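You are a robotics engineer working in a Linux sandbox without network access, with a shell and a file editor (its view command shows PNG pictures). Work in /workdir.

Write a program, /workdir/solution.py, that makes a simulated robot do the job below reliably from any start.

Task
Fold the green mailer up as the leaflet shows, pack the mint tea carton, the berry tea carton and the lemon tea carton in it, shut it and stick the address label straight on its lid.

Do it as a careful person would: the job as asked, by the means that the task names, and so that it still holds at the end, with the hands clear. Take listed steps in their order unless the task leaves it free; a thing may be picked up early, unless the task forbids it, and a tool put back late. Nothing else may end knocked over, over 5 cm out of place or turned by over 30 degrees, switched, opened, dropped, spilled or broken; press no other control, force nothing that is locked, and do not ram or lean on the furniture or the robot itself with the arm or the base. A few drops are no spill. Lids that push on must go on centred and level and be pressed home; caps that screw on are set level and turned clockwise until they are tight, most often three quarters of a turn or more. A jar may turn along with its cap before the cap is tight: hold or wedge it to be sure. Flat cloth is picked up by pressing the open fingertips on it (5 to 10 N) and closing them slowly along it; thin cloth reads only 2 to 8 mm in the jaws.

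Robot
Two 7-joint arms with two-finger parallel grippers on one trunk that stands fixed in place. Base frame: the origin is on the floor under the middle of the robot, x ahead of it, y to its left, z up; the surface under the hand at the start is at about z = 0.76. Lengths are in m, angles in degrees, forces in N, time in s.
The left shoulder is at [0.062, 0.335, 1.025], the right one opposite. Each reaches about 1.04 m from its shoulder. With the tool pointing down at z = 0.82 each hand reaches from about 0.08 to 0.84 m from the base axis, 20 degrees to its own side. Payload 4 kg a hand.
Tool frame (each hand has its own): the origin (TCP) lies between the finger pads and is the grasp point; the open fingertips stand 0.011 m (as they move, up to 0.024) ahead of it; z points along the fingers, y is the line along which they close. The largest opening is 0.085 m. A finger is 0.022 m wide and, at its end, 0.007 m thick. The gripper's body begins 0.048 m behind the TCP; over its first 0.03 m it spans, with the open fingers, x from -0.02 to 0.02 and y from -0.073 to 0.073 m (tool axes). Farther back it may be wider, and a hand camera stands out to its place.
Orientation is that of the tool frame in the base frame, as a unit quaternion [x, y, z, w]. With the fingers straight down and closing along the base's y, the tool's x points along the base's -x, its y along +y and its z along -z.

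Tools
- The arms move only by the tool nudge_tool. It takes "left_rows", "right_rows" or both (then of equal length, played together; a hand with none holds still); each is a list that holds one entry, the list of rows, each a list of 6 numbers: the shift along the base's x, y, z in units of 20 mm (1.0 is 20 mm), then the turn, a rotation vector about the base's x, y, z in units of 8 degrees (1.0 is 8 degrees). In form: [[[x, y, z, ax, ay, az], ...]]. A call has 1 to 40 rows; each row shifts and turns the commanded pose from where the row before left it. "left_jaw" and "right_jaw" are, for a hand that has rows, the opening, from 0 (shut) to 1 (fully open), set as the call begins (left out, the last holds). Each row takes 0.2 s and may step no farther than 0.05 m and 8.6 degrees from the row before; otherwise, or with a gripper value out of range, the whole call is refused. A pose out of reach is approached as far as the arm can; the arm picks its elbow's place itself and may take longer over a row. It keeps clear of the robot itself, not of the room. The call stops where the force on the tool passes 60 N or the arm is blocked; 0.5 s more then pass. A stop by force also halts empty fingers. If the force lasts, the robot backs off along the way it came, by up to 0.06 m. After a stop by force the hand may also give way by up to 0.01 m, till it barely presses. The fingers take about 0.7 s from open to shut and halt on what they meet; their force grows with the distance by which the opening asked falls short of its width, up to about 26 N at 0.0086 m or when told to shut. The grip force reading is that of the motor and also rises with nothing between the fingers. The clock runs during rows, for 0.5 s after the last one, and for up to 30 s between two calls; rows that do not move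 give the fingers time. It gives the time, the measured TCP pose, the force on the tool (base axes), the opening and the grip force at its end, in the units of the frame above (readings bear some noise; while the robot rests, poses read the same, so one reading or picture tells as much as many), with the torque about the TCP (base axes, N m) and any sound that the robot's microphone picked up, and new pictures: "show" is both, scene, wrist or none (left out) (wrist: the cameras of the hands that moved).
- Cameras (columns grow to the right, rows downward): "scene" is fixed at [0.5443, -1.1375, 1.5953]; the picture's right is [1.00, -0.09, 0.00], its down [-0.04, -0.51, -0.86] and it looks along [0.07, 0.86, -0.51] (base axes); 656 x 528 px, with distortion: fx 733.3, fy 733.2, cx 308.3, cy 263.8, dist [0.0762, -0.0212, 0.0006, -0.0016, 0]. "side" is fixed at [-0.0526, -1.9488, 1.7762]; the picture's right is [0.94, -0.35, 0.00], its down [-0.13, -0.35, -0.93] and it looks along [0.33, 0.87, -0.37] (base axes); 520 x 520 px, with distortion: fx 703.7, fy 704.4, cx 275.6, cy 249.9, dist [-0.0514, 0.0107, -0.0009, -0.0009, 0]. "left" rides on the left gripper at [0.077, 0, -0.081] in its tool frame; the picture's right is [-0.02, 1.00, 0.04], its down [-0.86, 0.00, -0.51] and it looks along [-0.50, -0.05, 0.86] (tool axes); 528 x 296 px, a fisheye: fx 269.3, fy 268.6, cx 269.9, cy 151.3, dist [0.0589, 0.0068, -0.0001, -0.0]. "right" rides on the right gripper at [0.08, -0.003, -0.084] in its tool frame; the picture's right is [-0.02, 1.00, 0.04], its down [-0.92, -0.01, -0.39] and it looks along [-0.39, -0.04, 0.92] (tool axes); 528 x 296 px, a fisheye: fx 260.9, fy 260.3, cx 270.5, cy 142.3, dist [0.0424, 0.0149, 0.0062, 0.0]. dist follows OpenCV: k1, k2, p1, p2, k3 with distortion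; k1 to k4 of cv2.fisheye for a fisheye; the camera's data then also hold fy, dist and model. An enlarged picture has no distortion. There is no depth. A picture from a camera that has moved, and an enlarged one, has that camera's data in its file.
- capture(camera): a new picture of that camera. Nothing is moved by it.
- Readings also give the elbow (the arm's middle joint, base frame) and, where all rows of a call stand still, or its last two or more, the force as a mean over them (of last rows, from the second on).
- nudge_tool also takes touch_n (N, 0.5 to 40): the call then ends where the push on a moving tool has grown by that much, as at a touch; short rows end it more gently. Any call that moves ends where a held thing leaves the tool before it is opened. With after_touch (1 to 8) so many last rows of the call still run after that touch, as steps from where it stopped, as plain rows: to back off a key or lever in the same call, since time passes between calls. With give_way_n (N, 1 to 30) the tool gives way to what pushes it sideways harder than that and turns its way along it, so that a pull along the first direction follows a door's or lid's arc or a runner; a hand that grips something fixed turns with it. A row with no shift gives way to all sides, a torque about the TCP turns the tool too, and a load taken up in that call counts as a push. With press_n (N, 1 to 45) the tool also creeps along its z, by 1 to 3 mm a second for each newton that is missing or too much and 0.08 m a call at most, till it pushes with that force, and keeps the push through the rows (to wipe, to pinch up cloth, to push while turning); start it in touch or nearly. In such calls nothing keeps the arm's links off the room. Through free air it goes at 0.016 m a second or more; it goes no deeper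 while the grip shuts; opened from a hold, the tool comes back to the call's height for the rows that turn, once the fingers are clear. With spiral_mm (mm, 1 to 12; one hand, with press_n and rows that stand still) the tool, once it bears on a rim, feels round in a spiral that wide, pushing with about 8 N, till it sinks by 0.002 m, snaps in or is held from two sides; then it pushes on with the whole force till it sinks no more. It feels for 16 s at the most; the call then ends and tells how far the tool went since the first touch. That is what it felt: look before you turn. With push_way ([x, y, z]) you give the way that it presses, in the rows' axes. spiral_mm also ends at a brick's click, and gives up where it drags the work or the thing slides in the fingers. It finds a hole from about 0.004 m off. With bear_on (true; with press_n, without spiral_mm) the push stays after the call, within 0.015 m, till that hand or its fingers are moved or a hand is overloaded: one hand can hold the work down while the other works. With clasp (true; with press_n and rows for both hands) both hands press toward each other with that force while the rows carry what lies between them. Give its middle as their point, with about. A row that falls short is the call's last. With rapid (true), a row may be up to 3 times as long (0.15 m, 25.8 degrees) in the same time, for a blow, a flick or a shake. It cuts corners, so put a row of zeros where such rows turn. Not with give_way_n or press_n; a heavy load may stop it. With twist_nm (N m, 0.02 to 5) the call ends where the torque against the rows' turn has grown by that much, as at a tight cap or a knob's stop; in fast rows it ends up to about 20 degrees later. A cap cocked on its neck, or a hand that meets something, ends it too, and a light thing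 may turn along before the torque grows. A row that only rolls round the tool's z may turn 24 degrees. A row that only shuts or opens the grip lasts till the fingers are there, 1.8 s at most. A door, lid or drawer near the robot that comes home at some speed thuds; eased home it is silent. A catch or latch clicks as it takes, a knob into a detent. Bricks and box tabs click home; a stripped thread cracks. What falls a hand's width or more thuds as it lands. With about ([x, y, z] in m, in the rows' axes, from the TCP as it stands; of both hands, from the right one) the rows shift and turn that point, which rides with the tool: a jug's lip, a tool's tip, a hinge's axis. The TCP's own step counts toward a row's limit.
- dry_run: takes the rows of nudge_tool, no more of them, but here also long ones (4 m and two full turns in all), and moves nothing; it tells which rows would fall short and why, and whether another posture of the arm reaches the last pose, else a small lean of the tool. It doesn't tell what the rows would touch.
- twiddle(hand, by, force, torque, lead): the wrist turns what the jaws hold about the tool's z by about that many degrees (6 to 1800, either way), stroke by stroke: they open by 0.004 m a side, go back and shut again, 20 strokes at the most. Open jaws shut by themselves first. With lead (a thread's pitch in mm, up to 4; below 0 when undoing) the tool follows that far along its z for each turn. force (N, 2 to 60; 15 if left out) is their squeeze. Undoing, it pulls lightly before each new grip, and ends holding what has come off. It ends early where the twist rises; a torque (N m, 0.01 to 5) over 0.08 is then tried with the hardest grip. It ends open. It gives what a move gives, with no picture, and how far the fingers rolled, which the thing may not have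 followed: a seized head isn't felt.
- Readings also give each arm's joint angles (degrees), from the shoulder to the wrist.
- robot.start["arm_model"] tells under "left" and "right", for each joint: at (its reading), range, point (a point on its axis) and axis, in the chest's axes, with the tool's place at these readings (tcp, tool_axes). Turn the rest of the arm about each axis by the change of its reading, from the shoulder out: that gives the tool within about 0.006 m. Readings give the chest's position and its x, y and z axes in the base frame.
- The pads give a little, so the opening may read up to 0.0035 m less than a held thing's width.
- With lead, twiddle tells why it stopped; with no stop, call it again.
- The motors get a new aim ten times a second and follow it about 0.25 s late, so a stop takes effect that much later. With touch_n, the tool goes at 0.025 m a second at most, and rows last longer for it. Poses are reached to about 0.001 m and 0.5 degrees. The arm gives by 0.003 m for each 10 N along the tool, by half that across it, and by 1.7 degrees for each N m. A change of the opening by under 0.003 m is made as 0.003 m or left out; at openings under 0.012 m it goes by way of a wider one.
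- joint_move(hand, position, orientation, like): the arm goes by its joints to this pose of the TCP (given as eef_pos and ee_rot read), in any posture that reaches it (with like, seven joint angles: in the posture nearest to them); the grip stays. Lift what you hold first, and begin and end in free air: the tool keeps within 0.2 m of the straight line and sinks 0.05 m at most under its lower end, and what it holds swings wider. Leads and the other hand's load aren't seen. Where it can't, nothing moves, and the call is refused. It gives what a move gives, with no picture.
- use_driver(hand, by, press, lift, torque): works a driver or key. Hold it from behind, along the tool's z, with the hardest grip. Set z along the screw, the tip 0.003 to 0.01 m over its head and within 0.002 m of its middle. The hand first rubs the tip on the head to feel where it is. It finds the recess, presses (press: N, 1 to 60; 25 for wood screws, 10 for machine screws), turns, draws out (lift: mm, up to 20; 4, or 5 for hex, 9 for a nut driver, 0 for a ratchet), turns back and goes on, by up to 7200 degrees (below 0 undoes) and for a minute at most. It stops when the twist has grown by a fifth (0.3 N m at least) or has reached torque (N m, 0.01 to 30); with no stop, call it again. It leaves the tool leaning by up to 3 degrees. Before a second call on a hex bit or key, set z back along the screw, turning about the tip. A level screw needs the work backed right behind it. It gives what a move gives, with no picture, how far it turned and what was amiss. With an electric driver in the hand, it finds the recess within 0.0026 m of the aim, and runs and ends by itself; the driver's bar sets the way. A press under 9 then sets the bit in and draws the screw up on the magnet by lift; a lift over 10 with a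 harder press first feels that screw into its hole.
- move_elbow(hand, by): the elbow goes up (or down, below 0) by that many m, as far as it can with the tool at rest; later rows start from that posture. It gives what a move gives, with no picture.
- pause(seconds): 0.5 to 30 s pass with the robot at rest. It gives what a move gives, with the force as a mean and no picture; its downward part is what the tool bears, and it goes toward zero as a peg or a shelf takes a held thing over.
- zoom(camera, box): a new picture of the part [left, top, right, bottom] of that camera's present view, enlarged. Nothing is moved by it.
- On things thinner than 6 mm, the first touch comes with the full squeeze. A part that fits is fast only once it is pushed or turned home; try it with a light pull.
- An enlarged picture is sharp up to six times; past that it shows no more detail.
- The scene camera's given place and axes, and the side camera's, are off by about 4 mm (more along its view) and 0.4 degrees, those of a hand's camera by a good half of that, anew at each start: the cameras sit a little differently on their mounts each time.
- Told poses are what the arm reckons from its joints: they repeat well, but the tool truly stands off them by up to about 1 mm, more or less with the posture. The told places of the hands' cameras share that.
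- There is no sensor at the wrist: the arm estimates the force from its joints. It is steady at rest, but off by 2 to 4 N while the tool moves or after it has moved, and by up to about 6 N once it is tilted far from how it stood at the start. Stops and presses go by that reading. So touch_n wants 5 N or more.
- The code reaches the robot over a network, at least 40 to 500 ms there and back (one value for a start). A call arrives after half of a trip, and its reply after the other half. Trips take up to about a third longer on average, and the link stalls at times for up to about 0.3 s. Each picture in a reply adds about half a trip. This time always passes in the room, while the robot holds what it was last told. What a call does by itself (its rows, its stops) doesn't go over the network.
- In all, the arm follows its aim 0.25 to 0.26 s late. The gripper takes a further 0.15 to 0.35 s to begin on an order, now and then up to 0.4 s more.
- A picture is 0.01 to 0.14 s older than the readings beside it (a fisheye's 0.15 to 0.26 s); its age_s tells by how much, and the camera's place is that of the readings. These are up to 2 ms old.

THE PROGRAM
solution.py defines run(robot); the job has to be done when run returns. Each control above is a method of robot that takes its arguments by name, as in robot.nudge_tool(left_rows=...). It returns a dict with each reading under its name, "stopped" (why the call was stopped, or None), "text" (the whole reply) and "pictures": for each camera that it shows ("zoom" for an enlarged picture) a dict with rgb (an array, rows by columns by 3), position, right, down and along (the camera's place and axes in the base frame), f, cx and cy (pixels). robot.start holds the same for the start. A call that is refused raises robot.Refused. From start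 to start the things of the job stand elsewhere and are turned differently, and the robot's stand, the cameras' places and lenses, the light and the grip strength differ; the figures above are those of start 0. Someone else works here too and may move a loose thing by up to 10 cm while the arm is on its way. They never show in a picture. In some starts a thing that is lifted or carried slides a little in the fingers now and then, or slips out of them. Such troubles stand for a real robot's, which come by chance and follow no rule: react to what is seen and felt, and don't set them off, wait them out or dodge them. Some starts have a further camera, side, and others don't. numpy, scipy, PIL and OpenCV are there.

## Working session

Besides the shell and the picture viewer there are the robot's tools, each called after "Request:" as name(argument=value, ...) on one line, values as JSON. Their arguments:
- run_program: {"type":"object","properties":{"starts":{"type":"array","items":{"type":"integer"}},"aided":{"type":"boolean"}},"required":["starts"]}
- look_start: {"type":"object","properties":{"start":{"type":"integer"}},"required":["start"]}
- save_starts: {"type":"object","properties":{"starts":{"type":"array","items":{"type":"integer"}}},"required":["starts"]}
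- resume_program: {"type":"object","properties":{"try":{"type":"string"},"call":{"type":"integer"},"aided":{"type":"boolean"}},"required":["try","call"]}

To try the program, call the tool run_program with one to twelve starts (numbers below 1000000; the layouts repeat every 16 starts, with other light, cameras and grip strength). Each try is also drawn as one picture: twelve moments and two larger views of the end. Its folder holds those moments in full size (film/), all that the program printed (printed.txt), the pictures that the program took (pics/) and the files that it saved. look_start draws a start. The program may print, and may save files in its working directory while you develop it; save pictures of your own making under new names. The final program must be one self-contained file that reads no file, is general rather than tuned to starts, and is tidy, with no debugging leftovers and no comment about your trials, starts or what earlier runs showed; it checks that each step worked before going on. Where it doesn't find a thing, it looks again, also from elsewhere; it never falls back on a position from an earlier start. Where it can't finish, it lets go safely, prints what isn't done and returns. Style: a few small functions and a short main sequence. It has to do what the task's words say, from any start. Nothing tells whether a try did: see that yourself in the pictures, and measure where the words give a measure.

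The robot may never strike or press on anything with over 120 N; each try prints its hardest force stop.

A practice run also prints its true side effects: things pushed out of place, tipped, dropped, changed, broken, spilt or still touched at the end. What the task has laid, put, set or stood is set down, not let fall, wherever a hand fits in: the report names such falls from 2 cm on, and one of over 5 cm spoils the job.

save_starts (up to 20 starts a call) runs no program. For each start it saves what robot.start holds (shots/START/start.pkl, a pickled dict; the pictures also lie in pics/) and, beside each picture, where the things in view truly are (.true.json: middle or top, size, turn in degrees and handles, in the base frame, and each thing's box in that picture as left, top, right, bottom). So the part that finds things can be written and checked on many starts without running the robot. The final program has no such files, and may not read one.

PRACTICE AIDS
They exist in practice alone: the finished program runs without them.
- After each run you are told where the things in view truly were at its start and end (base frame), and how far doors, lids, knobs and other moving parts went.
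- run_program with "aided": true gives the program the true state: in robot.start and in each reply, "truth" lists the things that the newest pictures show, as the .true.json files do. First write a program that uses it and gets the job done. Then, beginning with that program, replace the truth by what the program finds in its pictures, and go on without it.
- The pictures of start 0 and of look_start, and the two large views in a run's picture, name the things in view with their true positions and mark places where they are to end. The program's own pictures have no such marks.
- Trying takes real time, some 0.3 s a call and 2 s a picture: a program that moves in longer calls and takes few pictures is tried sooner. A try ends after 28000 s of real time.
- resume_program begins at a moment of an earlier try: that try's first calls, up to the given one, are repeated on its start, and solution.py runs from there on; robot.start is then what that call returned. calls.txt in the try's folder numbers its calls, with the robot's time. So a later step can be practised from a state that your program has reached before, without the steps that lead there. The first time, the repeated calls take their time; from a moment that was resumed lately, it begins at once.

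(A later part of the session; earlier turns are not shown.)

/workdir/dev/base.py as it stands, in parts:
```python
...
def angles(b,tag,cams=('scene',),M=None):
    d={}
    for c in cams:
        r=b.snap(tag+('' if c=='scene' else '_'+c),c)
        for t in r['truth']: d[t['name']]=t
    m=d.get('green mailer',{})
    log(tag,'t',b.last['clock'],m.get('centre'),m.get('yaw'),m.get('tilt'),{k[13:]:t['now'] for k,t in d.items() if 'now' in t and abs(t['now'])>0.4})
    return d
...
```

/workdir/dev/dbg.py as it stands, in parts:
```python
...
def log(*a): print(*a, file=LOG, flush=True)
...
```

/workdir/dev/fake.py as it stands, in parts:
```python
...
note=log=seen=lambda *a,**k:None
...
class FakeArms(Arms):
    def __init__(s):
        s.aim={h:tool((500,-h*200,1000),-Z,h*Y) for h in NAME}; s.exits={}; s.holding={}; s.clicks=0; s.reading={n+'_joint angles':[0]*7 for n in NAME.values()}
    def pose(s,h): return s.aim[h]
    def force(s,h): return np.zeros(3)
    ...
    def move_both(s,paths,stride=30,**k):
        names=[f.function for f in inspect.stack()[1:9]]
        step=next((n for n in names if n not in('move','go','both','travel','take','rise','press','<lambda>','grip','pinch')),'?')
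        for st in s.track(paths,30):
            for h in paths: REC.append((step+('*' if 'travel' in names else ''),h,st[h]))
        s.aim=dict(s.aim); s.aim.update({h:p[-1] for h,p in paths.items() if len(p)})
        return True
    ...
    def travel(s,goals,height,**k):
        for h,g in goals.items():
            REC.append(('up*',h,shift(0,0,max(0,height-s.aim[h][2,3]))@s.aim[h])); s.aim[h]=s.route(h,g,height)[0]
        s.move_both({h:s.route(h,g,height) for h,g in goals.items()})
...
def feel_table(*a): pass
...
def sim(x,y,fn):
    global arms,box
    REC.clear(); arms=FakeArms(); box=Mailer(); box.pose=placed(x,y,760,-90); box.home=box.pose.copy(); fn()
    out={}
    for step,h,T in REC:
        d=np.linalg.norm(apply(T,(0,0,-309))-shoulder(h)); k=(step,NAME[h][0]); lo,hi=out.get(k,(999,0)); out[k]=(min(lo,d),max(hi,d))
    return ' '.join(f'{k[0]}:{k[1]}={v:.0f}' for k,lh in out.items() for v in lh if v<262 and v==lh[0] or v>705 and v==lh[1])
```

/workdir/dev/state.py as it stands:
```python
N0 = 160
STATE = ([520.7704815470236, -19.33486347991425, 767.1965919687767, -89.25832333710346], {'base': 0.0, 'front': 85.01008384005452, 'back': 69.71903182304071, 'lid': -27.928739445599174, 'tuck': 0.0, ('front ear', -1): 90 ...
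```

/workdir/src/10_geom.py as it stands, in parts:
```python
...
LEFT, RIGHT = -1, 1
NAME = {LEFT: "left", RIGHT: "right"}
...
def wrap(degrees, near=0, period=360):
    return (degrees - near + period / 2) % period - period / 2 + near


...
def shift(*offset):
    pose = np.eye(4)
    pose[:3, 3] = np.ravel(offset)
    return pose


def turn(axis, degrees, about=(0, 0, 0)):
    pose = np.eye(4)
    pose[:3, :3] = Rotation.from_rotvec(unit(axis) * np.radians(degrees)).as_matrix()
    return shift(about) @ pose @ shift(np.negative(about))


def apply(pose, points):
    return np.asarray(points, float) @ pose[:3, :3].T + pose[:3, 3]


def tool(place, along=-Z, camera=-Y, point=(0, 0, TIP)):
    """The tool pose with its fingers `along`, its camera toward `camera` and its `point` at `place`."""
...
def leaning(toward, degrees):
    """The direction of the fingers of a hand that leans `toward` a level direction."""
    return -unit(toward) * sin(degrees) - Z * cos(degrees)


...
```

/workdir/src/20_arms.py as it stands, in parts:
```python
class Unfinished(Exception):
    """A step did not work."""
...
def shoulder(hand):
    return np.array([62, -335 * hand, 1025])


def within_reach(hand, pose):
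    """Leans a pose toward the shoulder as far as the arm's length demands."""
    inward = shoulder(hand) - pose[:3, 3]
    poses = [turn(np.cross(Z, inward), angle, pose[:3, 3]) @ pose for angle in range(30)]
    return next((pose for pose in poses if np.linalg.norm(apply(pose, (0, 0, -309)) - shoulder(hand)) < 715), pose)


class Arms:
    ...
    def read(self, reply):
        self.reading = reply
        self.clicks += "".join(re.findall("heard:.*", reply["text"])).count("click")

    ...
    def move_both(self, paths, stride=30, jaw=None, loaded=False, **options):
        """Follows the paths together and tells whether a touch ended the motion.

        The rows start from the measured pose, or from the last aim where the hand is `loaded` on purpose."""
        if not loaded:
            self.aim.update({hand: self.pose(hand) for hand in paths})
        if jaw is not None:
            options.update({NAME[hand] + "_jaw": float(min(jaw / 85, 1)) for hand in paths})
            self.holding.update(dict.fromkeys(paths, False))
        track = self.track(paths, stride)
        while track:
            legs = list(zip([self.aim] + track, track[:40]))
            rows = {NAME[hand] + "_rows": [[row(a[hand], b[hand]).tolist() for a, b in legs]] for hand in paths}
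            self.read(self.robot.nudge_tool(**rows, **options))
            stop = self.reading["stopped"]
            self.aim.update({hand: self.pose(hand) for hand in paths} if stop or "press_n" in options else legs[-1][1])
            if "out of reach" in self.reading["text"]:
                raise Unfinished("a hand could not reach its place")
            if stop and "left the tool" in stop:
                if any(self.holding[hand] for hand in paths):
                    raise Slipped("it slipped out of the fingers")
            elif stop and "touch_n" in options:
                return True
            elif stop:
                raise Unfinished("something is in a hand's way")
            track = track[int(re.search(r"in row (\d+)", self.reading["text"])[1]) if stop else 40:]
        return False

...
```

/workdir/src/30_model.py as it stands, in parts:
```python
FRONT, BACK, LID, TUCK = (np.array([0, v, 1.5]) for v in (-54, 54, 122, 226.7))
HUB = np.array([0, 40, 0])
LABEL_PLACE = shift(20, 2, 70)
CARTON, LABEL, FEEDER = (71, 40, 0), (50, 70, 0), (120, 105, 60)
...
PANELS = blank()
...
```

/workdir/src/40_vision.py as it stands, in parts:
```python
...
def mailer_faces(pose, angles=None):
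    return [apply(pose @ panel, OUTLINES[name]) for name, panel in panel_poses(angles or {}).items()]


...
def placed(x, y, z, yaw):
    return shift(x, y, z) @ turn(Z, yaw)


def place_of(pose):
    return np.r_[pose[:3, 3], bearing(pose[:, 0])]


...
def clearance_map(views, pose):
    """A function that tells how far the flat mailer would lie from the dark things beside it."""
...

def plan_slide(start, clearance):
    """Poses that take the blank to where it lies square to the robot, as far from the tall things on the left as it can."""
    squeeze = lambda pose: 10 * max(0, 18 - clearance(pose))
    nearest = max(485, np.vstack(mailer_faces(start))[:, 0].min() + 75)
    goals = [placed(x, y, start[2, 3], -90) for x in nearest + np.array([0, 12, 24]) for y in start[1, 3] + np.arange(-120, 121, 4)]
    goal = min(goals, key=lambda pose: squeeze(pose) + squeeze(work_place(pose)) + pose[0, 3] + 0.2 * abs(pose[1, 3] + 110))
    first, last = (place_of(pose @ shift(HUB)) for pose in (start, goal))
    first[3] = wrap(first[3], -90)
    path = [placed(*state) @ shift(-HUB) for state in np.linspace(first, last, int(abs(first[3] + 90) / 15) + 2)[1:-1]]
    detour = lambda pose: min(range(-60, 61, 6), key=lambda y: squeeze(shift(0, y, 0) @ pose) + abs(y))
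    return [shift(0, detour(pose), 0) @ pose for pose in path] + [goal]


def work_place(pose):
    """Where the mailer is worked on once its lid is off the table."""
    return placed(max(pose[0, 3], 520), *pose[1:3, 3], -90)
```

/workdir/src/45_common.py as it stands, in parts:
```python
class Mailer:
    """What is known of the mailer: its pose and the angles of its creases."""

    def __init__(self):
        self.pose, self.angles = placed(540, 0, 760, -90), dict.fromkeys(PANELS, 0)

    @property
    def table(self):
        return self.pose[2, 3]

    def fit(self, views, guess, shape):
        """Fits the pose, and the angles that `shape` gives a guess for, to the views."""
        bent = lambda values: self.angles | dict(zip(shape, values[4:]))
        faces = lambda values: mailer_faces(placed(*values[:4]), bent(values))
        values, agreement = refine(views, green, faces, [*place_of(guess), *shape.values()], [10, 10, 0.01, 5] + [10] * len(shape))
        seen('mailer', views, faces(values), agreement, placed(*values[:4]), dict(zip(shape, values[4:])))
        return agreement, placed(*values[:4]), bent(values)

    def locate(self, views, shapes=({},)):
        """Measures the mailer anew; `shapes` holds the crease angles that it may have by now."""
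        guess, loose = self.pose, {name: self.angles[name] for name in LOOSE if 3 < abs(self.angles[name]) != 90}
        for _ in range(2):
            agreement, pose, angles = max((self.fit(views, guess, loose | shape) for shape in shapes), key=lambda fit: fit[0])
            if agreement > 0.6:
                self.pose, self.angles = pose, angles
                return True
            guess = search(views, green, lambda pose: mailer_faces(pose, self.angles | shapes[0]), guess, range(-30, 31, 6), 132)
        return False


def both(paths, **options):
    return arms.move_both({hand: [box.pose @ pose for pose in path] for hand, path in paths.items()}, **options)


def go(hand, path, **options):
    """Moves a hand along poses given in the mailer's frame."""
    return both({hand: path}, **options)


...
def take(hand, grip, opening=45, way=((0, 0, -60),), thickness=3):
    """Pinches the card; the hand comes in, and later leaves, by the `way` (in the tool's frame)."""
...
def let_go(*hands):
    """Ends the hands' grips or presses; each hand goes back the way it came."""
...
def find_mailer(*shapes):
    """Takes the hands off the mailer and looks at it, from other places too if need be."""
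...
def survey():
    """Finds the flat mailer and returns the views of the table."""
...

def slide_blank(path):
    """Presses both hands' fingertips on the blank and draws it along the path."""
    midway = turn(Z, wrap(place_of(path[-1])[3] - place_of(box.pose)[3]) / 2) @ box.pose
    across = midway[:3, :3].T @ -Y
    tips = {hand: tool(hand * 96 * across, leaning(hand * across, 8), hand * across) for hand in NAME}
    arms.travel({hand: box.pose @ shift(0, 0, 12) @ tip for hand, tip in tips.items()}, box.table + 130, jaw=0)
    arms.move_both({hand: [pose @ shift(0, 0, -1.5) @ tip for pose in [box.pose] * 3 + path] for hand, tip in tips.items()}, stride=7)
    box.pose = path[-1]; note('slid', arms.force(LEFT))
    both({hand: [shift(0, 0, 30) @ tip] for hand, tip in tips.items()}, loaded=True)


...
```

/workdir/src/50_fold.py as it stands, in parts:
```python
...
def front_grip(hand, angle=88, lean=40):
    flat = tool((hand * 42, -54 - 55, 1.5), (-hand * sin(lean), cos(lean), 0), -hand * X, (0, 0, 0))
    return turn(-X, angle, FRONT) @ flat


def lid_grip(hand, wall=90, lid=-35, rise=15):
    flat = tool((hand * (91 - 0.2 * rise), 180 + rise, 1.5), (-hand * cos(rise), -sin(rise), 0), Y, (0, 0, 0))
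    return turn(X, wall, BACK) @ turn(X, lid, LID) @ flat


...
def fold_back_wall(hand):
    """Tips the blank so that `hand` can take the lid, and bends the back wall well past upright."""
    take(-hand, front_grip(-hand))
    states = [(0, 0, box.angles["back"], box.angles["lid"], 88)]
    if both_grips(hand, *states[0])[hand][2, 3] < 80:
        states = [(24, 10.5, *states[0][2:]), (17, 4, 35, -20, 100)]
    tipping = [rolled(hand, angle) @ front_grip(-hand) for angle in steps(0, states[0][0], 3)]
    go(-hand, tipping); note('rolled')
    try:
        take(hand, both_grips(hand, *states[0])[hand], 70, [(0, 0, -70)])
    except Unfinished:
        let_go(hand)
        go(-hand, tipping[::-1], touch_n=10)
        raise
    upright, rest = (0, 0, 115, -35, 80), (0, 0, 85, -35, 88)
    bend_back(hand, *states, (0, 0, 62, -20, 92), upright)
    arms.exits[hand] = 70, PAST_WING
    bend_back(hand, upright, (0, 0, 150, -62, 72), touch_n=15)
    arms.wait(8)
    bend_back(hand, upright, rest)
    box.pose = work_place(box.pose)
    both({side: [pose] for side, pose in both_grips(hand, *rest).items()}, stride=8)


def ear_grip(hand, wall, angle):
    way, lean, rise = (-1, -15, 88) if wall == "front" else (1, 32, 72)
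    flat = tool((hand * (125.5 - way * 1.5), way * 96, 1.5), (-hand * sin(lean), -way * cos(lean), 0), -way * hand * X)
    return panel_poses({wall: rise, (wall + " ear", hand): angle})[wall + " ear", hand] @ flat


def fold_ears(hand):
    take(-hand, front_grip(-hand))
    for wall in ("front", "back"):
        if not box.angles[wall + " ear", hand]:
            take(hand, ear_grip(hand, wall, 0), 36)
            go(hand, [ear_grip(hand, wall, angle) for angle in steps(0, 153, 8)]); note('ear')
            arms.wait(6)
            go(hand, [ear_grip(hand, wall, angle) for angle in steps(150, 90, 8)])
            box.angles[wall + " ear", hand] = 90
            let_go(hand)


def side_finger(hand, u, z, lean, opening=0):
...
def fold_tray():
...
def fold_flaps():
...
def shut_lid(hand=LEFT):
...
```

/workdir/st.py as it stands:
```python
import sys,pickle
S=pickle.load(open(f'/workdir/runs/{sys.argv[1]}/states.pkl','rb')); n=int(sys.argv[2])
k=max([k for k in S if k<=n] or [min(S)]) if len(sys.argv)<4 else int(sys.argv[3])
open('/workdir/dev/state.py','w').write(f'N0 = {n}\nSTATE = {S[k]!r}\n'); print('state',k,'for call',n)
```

```bash
cd /workdir && python3 - <<'EOF'
p='/workdir/src/40_vision.py'; s=open(p).read()
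a=s.index('def plan_slide')
s=s[:a].rstrip()+'\n'
open(p,'w').write(s)

p='/workdir/src/45_common.py'; s=open(p).read()
s=s.replace('''    """What is known of the mailer: its pose and the angles of its creases."""''','''    """What is known of the mailer: its pose, the angles of its creases and the room around it."""''')
s=s.replace("dict.fromkeys(PANELS, 0)\n","dict.fromkeys(PANELS, 0)\n        self.home = self.clearance = None\n")
s=s.replace('''    def fit(self''','''    def place(self, x=WORK_X):
        """A pose square to the robot, in the lane where the mailer is worked on."""
        return placed(x, self.home[1], self.table, -90)

    def squeeze(self, pose, margin=18):
        return 10 * max(0, margin - self.clearance(pose))

    def fit(self''')
a=s.index('def slide_blank')
s=s[:a]+'''def choose_home():
    """Where the blank has room to lie square to the robot, as far from the tall things on the left as it can."""
    nearest = max(485, np.vstack(mailer_faces(box.pose))[:, 0].min() + 75)
    cost = lambda x, y: box.squeeze(placed(x, y, 0, -90)) + box.squeeze(placed(WORK_X, y, 0, -90)) + x + 0.2 * abs(y + 90)
    return min((cost(x, y), x, y) for x in nearest + np.array([0, 12, 24]) for y in box.pose[1, 3] + np.arange(-120, 121, 4))[1:]


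def way_home():
    first, last = (place_of(pose @ shift(HUB)) for pose in (box.pose, box.place(box.home[0])))
    first[3] = wrap(first[3], -90)
    path = [placed(*state) @ shift(-HUB) for state in np.linspace(first, last, int(abs(first[3] + 90) / 15) + 2)[1:]]
    detour = lambda pose: min(range(-60, 61, 6), key=lambda y: box.squeeze(shift(0, y, 0) @ pose) + abs(y))
    return [shift(0, detour(pose), 0) @ pose for pose in path[:-1]] + [path[-1] @ turn(Z, np.clip(-90 - first[3], -4, 4))]


def slide_blank(path):
    """Presses both hands' fingertips on the blank and draws it along the path."""
    midway = turn(Z, wrap(place_of(path[-1])[3] - place_of(box.pose)[3]) / 2) @ box.pose
    across = midway[:3, :3].T @ -Y
    tips = {hand: tool(hand * 96 * across, leaning(hand * across, 8), hand * across) for hand in NAME}
    arms.travel({hand: box.pose @ shift(0, 0, 12) @ tip for hand, tip in tips.items()}, box.table + 130, jaw=0)
    arms.move_both({hand: [pose @ shift(0, 0, -0.5) @ tip for pose in [box.pose] * 3 + path] for hand, tip in tips.items()}, stride=10)
    box.pose = path[-1]; note('slid', arms.force(LEFT))
    both({hand: [shift(0, 0, 30) @ tip] for hand, tip in tips.items()}, loaded=True)


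def square_blank():
    """Turns the flat mailer square to the robot; returns the first views of the table."""
    views = survey()
    box.clearance = clearance_map(views, box.pose)
    box.home = choose_home(); log('   home', np.array(box.home))
    feel_table(RIGHT, (0, 0, 0))
    for _ in range(12):
        find_mailer()
        if np.abs(place_of(np.linalg.inv(box.place(box.home[0])) @ box.pose) / (16, 16, 1, 6)).max() < 1:
            return views
        slide_blank(way_home()[:3])
    raise Unfinished("the flat mailer did not follow the fingers")
'''
open(p,'w').write(s)

p='/workdir/src/30_model.py'; s=open(p).read()
s=s.replace("HUB = np.array([0, 40, 0])\n","HUB, WORK_X = np.array([0, 40, 0]), 520\n")
open(p,'w').write(s)

p='/workdir/src/50_fold.py'; s=open(p).read()
s=s.replace('''def lid_grip(''','''def take_front(hand, pose):
    """Takes the mailer by its front wall and slides it to the pose."""
    if not arms.holding[hand]:
        take(hand, front_grip(hand))
    box.pose = pose
    go(hand, [front_grip(hand)], stride=8)


def lid_grip(''',1)
s=s.replace('''    take(-hand, front_grip(-hand))
    states =''','''    take_front(-hand, box.place(min(box.home[0], WORK_X - 10)))
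    states =''')
s=s.replace("box.pose = work_place(box.pose)","box.pose = box.place()")
s=s.replace("else (1, 32, 72)","else (1, 29, 72)")
s=s.replace('''def fold_ears(hand):
    take(-hand, front_grip(-hand))
''','''def fold_ears(hand):
    stretch = lambda pose: max(0, wrist_reach(hand, pose @ ear_grip(hand, "back", 153)) - 712)
    places = [shift(x, y, 0) @ box.place() for x in range(-70, 1, 10) for y in range(-30, 31, 5)]
    take_front(-hand, min(places, key=lambda pose: stretch(pose) + box.squeeze(pose, 8) + np.linalg.norm(pose - box.place()) / 10))
''')
s=s.replace('''            box.angles[wall + " ear", hand] = 90
            let_go(hand)
''','''            box.angles[wall + " ear", hand] = 90
            let_go(hand)
    take_front(-hand, box.place())
''')
s=s.replace("    take(-hand, front_grip(-hand))\n","    take_front(-hand, box.place())\n")
open(p,'w').write(s)

p='/workdir/src/20_arms.py'; s=open(p).read()
s=s.replace('''def within_reach(''','''def wrist_reach(hand, pose):
    return np.linalg.norm(apply(pose, (0, 0, -309)) - shoulder(hand))


def within_reach(''')
s=s.replace("if np.linalg.norm(apply(pose, (0, 0, -309)) - shoulder(hand)) < 715","if wrist_reach(hand, pose) < 715")
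s=s.replace('''            if "out of reach" in self.reading["text"]:''','''            if max(map(float, re.findall(r"short by ([\\d.]+) m", self.reading["text"])), default=0) > 0.012:''')
open(p,'w').write(s)
p='/workdir/dev/fake.py'; s=open(p).read()
s=s.replace("box.home=box.pose.copy()","box.home=(x,y); box.clearance=lambda p:18-abs(p[1,3]-y)").replace("s.holding={}","s.holding={1:0,-1:0}")
open(p,'w').write(s)
EOF
python3 - <<'EOF'
exec(open('/workdir/dev/fake.py').read())
def al(): fold_tray(); fold_flaps(); shut_lid()
for x,y in ((485,-130),(485,-100),(485,-29),(485,80),(543,110)): print(x,y,sim(x,y,al))
EOF
cat dev/off.py
```

```text
485 -130 fold_ears:l=720
485 -100 fold_ears:l=710
485 -29 
485 80 fold_ears:r=710 take_lid*:l=707 take_lid:l=707
543 110 fold_ears:r=711 take_lid*:l=714 take_lid:l=714
import glob,pickle,json,time
for f in sorted(glob.glob('/workdir/src/[1-4]*.py')): exec(open(f).read())
np.set_printoptions(precision=1,suppress=True,linewidth=200)
def truth(n):
    T={}
    for f in glob.glob(f'/workdir/shots/{n}/pics/*.true.json'):
        d=json.load(open(f)); d=d if isinstance(d,list) else d.get('things',d)
        for t in d: T[t['name']]=t
    return T
def tpose(T):
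    m=T['green mailer']; return placed(m['centre'][0]*1000,m['centre'][1]*1000,m['foot_top_z'][0]*1000,m['yaw'])
def mk(pics,mounts): return [View(p[NAME[h]],mounts[h]) for p in pics for h in NAME if NAME[h] in p]
def overlay(view,faces,s=2):
    im=cv2.resize(view.picture['rgb'],None,fx=s,fy=s,interpolation=cv2.INTER_CUBIC)
    for f in faces: cv2.polylines(im,[np.int32((view.pixels(f)+.5)*s*16-8)],True,(255,0,0),1,cv2.LINE_AA,4)
    return im
def mont(ims,c,name='/workdir/pics/a.png'):
    ims=list(ims)+[ims[0]*0]*(-len(ims)%c); cv2.imwrite(name,np.vstack([np.hstack(ims[i:i+c]) for i in range(0,len(ims),c)])[...,::-1])
```

```bash
cd /workdir && wc -l src/*.py dev/*.py && cat mk.sh
```

```text
   69 src/10_geom.py
  137 src/20_arms.py
   45 src/30_model.py
  243 src/40_vision.py
  200 src/45_common.py
  298 src/50_fold.py
  129 src/60_pack.py
   67 dev/base.py
   34 dev/cam.py
   50 dev/clear.py
  119 dev/dbg.py
   25 dev/e1.py
   33 dev/e2.py
   35 dev/e3.py
   18 dev/e4.py
   38 dev/fake.py
   36 dev/label_exp.py
   23 dev/lay.py
   18 dev/off.py
    2 dev/state.py
    7 dev/x1.py
   36 dev/x2.py
   12 dev/x3.py
   22 dev/x4.py
 1696 total
#!/bin/bash
# mk.sh EXP [TRY CALL [STATEKEY]]
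cd /workdir
if [ -n "$2" ]; then python3 st.py $2 $3 $4; else echo "STATE = None" > dev/state.py; fi
cat src/*.py dev/dbg.py dev/state.py dev/$1.py > solution.py; python3 -m py_compile solution.py
```

```bash
cd /workdir && cat src/10_geom.py src/20_arms.py src/30_model.py
```

```text
import re

import cv2
import numpy as np
from scipy.spatial.transform import Rotation

LEFT, RIGHT = -1, 1
NAME = {LEFT: "left", RIGHT: "right"}
X, Y, Z = np.eye(3)
TIP = 24.0


def sin(degrees):
    return np.sin(np.radians(degrees))


def cos(degrees):
    return np.cos(np.radians(degrees))


def bearing(vector):
    return np.degrees(np.arctan2(vector[1], vector[0]))


def wrap(degrees, near=0, period=360):
    return (degrees - near + period / 2) % period - period / 2 + near


def unit(vector):
    return np.asarray(vector, float) / np.linalg.norm(vector)


def shift(*offset):
    pose = np.eye(4)
    pose[:3, 3] = np.ravel(offset)
    return pose


def turn(axis, degrees, about=(0, 0, 0)):
    pose = np.eye(4)
    pose[:3, :3] = Rotation.from_rotvec(unit(axis) * np.radians(degrees)).as_matrix()
    return shift(about) @ pose @ shift(np.negative(about))


def apply(pose, points):
    return np.asarray(points, float) @ pose[:3, :3].T + pose[:3, 3]


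def tool(place, along=-Z, camera=-Y, point=(0, 0, TIP)):
    """The tool pose with its fingers `along`, its camera toward `camera` and its `point` at `place`."""
    z = unit(along)
    x = unit(camera - z * np.dot(camera, z))
    pose = np.eye(4)
    pose[:3, :3] = np.column_stack([x, np.cross(z, x), z])
    return shift(place) @ pose @ shift(np.negative(point))


def fingertip(opening):
    """How far the fingertips stand ahead of the TCP."""
    return np.interp(opening, [0, 30, 51, 70, 85], [24, 23.5, 21, 16, 11])


def leaning(toward, degrees):
    """The direction of the fingers of a hand that leans `toward` a level direction."""
    return -unit(toward) * sin(degrees) - Z * cos(degrees)


def steps(first, last, size):
    return np.linspace(first, last, int(np.ceil(abs(last - first) / size)) + 1)


class Unfinished(Exception):
    """A step did not work."""


class Slipped(Unfinished):
    """A held thing has left the fingers."""


DOWN = Rotation.from_matrix(tool((0, 0, 0), camera=X)[:3, :3])


def lean_and_heading(pose, near):
    """Splits a tool's turn into its lean and the heading of its camera, taken within half a turn of `near`."""
    axis = np.cross(-Z, pose[:3, 2])
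    lean = axis / (np.linalg.norm(axis) + 1e-9) * np.arccos(np.clip(-pose[2, 2], -1, 1))
    heading = bearing(Rotation.from_rotvec(-lean).apply(pose[:3, 0]))
    return np.r_[lean, np.radians(wrap(heading, near))]


def row(first, last):
    spin = Rotation.from_matrix(last[:3, :3] @ first[:3, :3].T).as_rotvec(degrees=True)
    return np.r_[(last[:3, 3] - first[:3, 3]) / 20, spin / 8]


def advance(pose, step):
    moved = shift(step[:3] * 20) @ pose
    moved[:3, :3] = Rotation.from_rotvec(step[3:] * 8, degrees=True).as_matrix() @ pose[:3, :3]
    return moved


def shoulder(hand):
    return np.array([62, -335 * hand, 1025])


def wrist_reach(hand, pose):
    return np.linalg.norm(apply(pose, (0, 0, -309)) - shoulder(hand))


def within_reach(hand, pose):
    """Leans a pose toward the shoulder as far as the arm's length demands."""
    inward = shoulder(hand) - pose[:3, 3]
    poses = [turn(np.cross(Z, inward), angle, pose[:3, 3]) @ pose for angle in range(30)]
    return next((pose for pose in poses if wrist_reach(hand, pose) < 715), pose)


class Arms:
    """Both arms, moved along lists of tool poses, and their cameras."""

    def __init__(self, robot):
        self.robot, self.reading, self.clicks = robot, robot.start, 0
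        self.aim = {hand: self.pose(hand) for hand in NAME}
        self.holding, self.exits = {hand: False for hand in NAME}, {}
        self.cameras = {hand: Camera() for hand in NAME}

    def read(self, reply):
        self.reading = reply
        self.clicks += "".join(re.findall("heard:.*", reply["text"])).count("click")

    def pose(self, hand):
        pose = shift(np.multiply(self.reading[NAME[hand] + "_eef_pos"], 1000))
        pose[:3, :3] = Rotation.from_quat(self.reading[NAME[hand] + "_ee_rot"]).as_matrix()
        return pose

    def force(self, hand):
        return np.array(self.reading[NAME[hand] + "_contact_force"])

    def opening(self, hand):
        return self.reading[NAME[hand] + "_gripper_width"] * 1000

    def track(self, paths, stride):
        """Splits the paths into steps that are short enough for one row each."""
        track = [self.aim]
        for goals in zip(*paths.values()):
            start = track[-1]
            legs = {hand: row(start[hand], goal) for hand, goal in zip(paths, goals)}
            count = int(max(max(np.linalg.norm(leg[:3]) * 20 / stride, np.linalg.norm(leg[3:])) for leg in legs.values()) - 1e-6) + 1
            track += [{hand: advance(start[hand], leg * (n + 1) / count) for hand, leg in legs.items()} for n in range(count)]
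        return track[1:]

    def move_both(self, paths, stride=30, jaw=None, loaded=False, **options):
        """Follows the paths together and tells whether a touch ended the motion.

        The rows start from the measured pose, or from the last aim where the hand is `loaded` on purpose."""
        if not loaded:
            self.aim.update({hand: self.pose(hand) for hand in paths})
        if jaw is not None:
            options.update({NAME[hand] + "_jaw": float(min(jaw / 85, 1)) for hand in paths})
            self.holding.update(dict.fromkeys(paths, False))
        track = self.track(paths, stride)
        while track:
            legs = list(zip([self.aim] + track, track[:40]))
            rows = {NAME[hand] + "_rows": [[row(a[hand], b[hand]).tolist() for a, b in legs]] for hand in paths}
            self.read(self.robot.nudge_tool(**rows, **options))
            stop = self.reading["stopped"]
            self.aim.update({hand: self.pose(hand) for hand in paths} if stop or "press_n" in options else legs[-1][1])
            if max(map(float, re.findall(r"short by ([\d.]+) m", self.reading["text"])), default=0) > 0.012:
                raise Unfinished("a hand could not reach its place")
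            if stop and "left the tool" in stop:
                if any(self.holding[hand] for hand in paths):
                    raise Slipped("it slipped out of the fingers")
            elif stop and "touch_n" in options:
                return True
            elif stop:
                raise Unfinished("something is in a hand's way")
            track = track[int(re.search(r"in row (\d+)", self.reading["text"])[1]) if stop else 40:]
        return False

    def move(self, hand, path, **options):
        return self.move_both({hand: path}, **options)

    def route(self, hand, goal, height, count=9):
        """The way to a pose: up to `height`, across while the wrist turns within its range, and down."""
        start = self.pose(hand)
        wound = bearing(start[:3, 3] - shoulder(hand)) + hand * self.reading[NAME[hand] + "_joint angles"][6]
        ends = [np.r_[lean_and_heading(pose, near), pose[:2, 3], max(pose[2, 3], height)] for pose, near in ((start, wound), (goal, 35 * hand))]
        path = []
        for state in np.linspace(*ends, count):
            path.append(shift(state[4:]))
            path[-1][:3, :3] = (Rotation.from_rotvec(state[:3]) * Rotation.from_rotvec(state[3] * Z) * DOWN).as_matrix()
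        return path + [goal]

    def travel(self, goals, height, **options):
        self.move_both({hand: self.route(hand, goal, height) for hand, goal in goals.items()}, **options)

    def grip(self, hand, opening):
        self.move(hand, [self.aim[hand]], jaw=opening, loaded=True)
        self.holding[hand] = self.opening(hand) > opening + 0.2 and self.reading[NAME[hand] + "_grasp_force"] > 3
        return self.opening(hand)

    def wait(self, seconds):
        self.read(self.robot.pause(seconds=seconds))

    def look(self, *hands):
        self.wait(0.5)
        return [View(self.robot.capture(camera=NAME[hand])["pictures"][NAME[hand]], self.cameras[hand]) for hand in hands]


FRONT, BACK, LID, TUCK = (np.array([0, v, 1.5]) for v in (-54, 54, 122, 226.7))
HUB, WORK_X = np.array([0, 40, 0]), 520
LABEL_PLACE = shift(20, 2, 70)
CARTON, LABEL, FEEDER = (71, 40, 0), (50, 70, 0), (120, 105, 60)


def mirrored(half):
    return half + [(-u, v) for u, v in half[::-1]]


def blank():
    """The mailer's panels as they lie flat: name -> (parent, point on the crease, its axis, outline)."""
    panels = {
        "base": (None, None, None, mirrored([(88.2, -54), (88.2, 54)])),
        "front": ("base", FRONT, -X, mirrored([(0, -111.5), (7, -114.5), (10, -121.5), (86.3, -121.5), (86.3, -54)])),
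        "back": ("base", BACK, X, mirrored([(86.3, 54), (86.3, 122)])),
        "lid": ("back", LID, X, mirrored([(78, 122), (78, 226.7)])),
        "tuck": ("lid", TUCK, X, mirrored([(72.7, 226.7), (72.7, 268), (69.8, 279), (61.7, 287), (50.7, 290)])),
    }
    sides = {
        "front ear": ("front", 84.8, [(84.8, -57), (135, -57), (135, -104.5), (110, -118), (84.8, -120)]),
        "back ear": ("back", 84.8, [(84.8, 57), (135, 57), (135, 104.5), (110, 118), (84.8, 120)]),
        "outer": ("base", 88.2, [(88.2, -55.5), (156.3, -55.5), (156.3, 55.5), (88.2, 55.5)]),
        "top": ("outer", 156.3, [(156.3, -52), (163, -52), (163, 52), (156.3, 52)]),
        "inner": ("top", 163, [(163, -51.5), (229, -48.3), (229, 48.3), (163, 51.5)]),
        "wing": ("lid", 76.6, [(76.6, 125), (95, 130), (108, 137), (120, 148), (136, 169), (136, 199.5), (76.6, 221)]),
    }
    for side in NAME:
        for name, (parent, crease, outline) in sides.items():
            parent = parent if parent in panels else (parent, side)
            panels[name, side] = (parent, (side * crease, 0, 1.5), -side * Y, [(side * u, v) for u, v in outline])
    return panels


PANELS = blank()
LOOSE = ["front", "back", "lid", "tuck"] + [(name, side) for name in ("outer", "wing") for side in NAME]


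def panel_poses(angles):
    poses = {}
    for name, (parent, crease, axis, _) in PANELS.items():
        poses[name] = poses[parent] @ turn(axis, angles.get(name, 0), crease) if parent else np.eye(4)
    return poses
```

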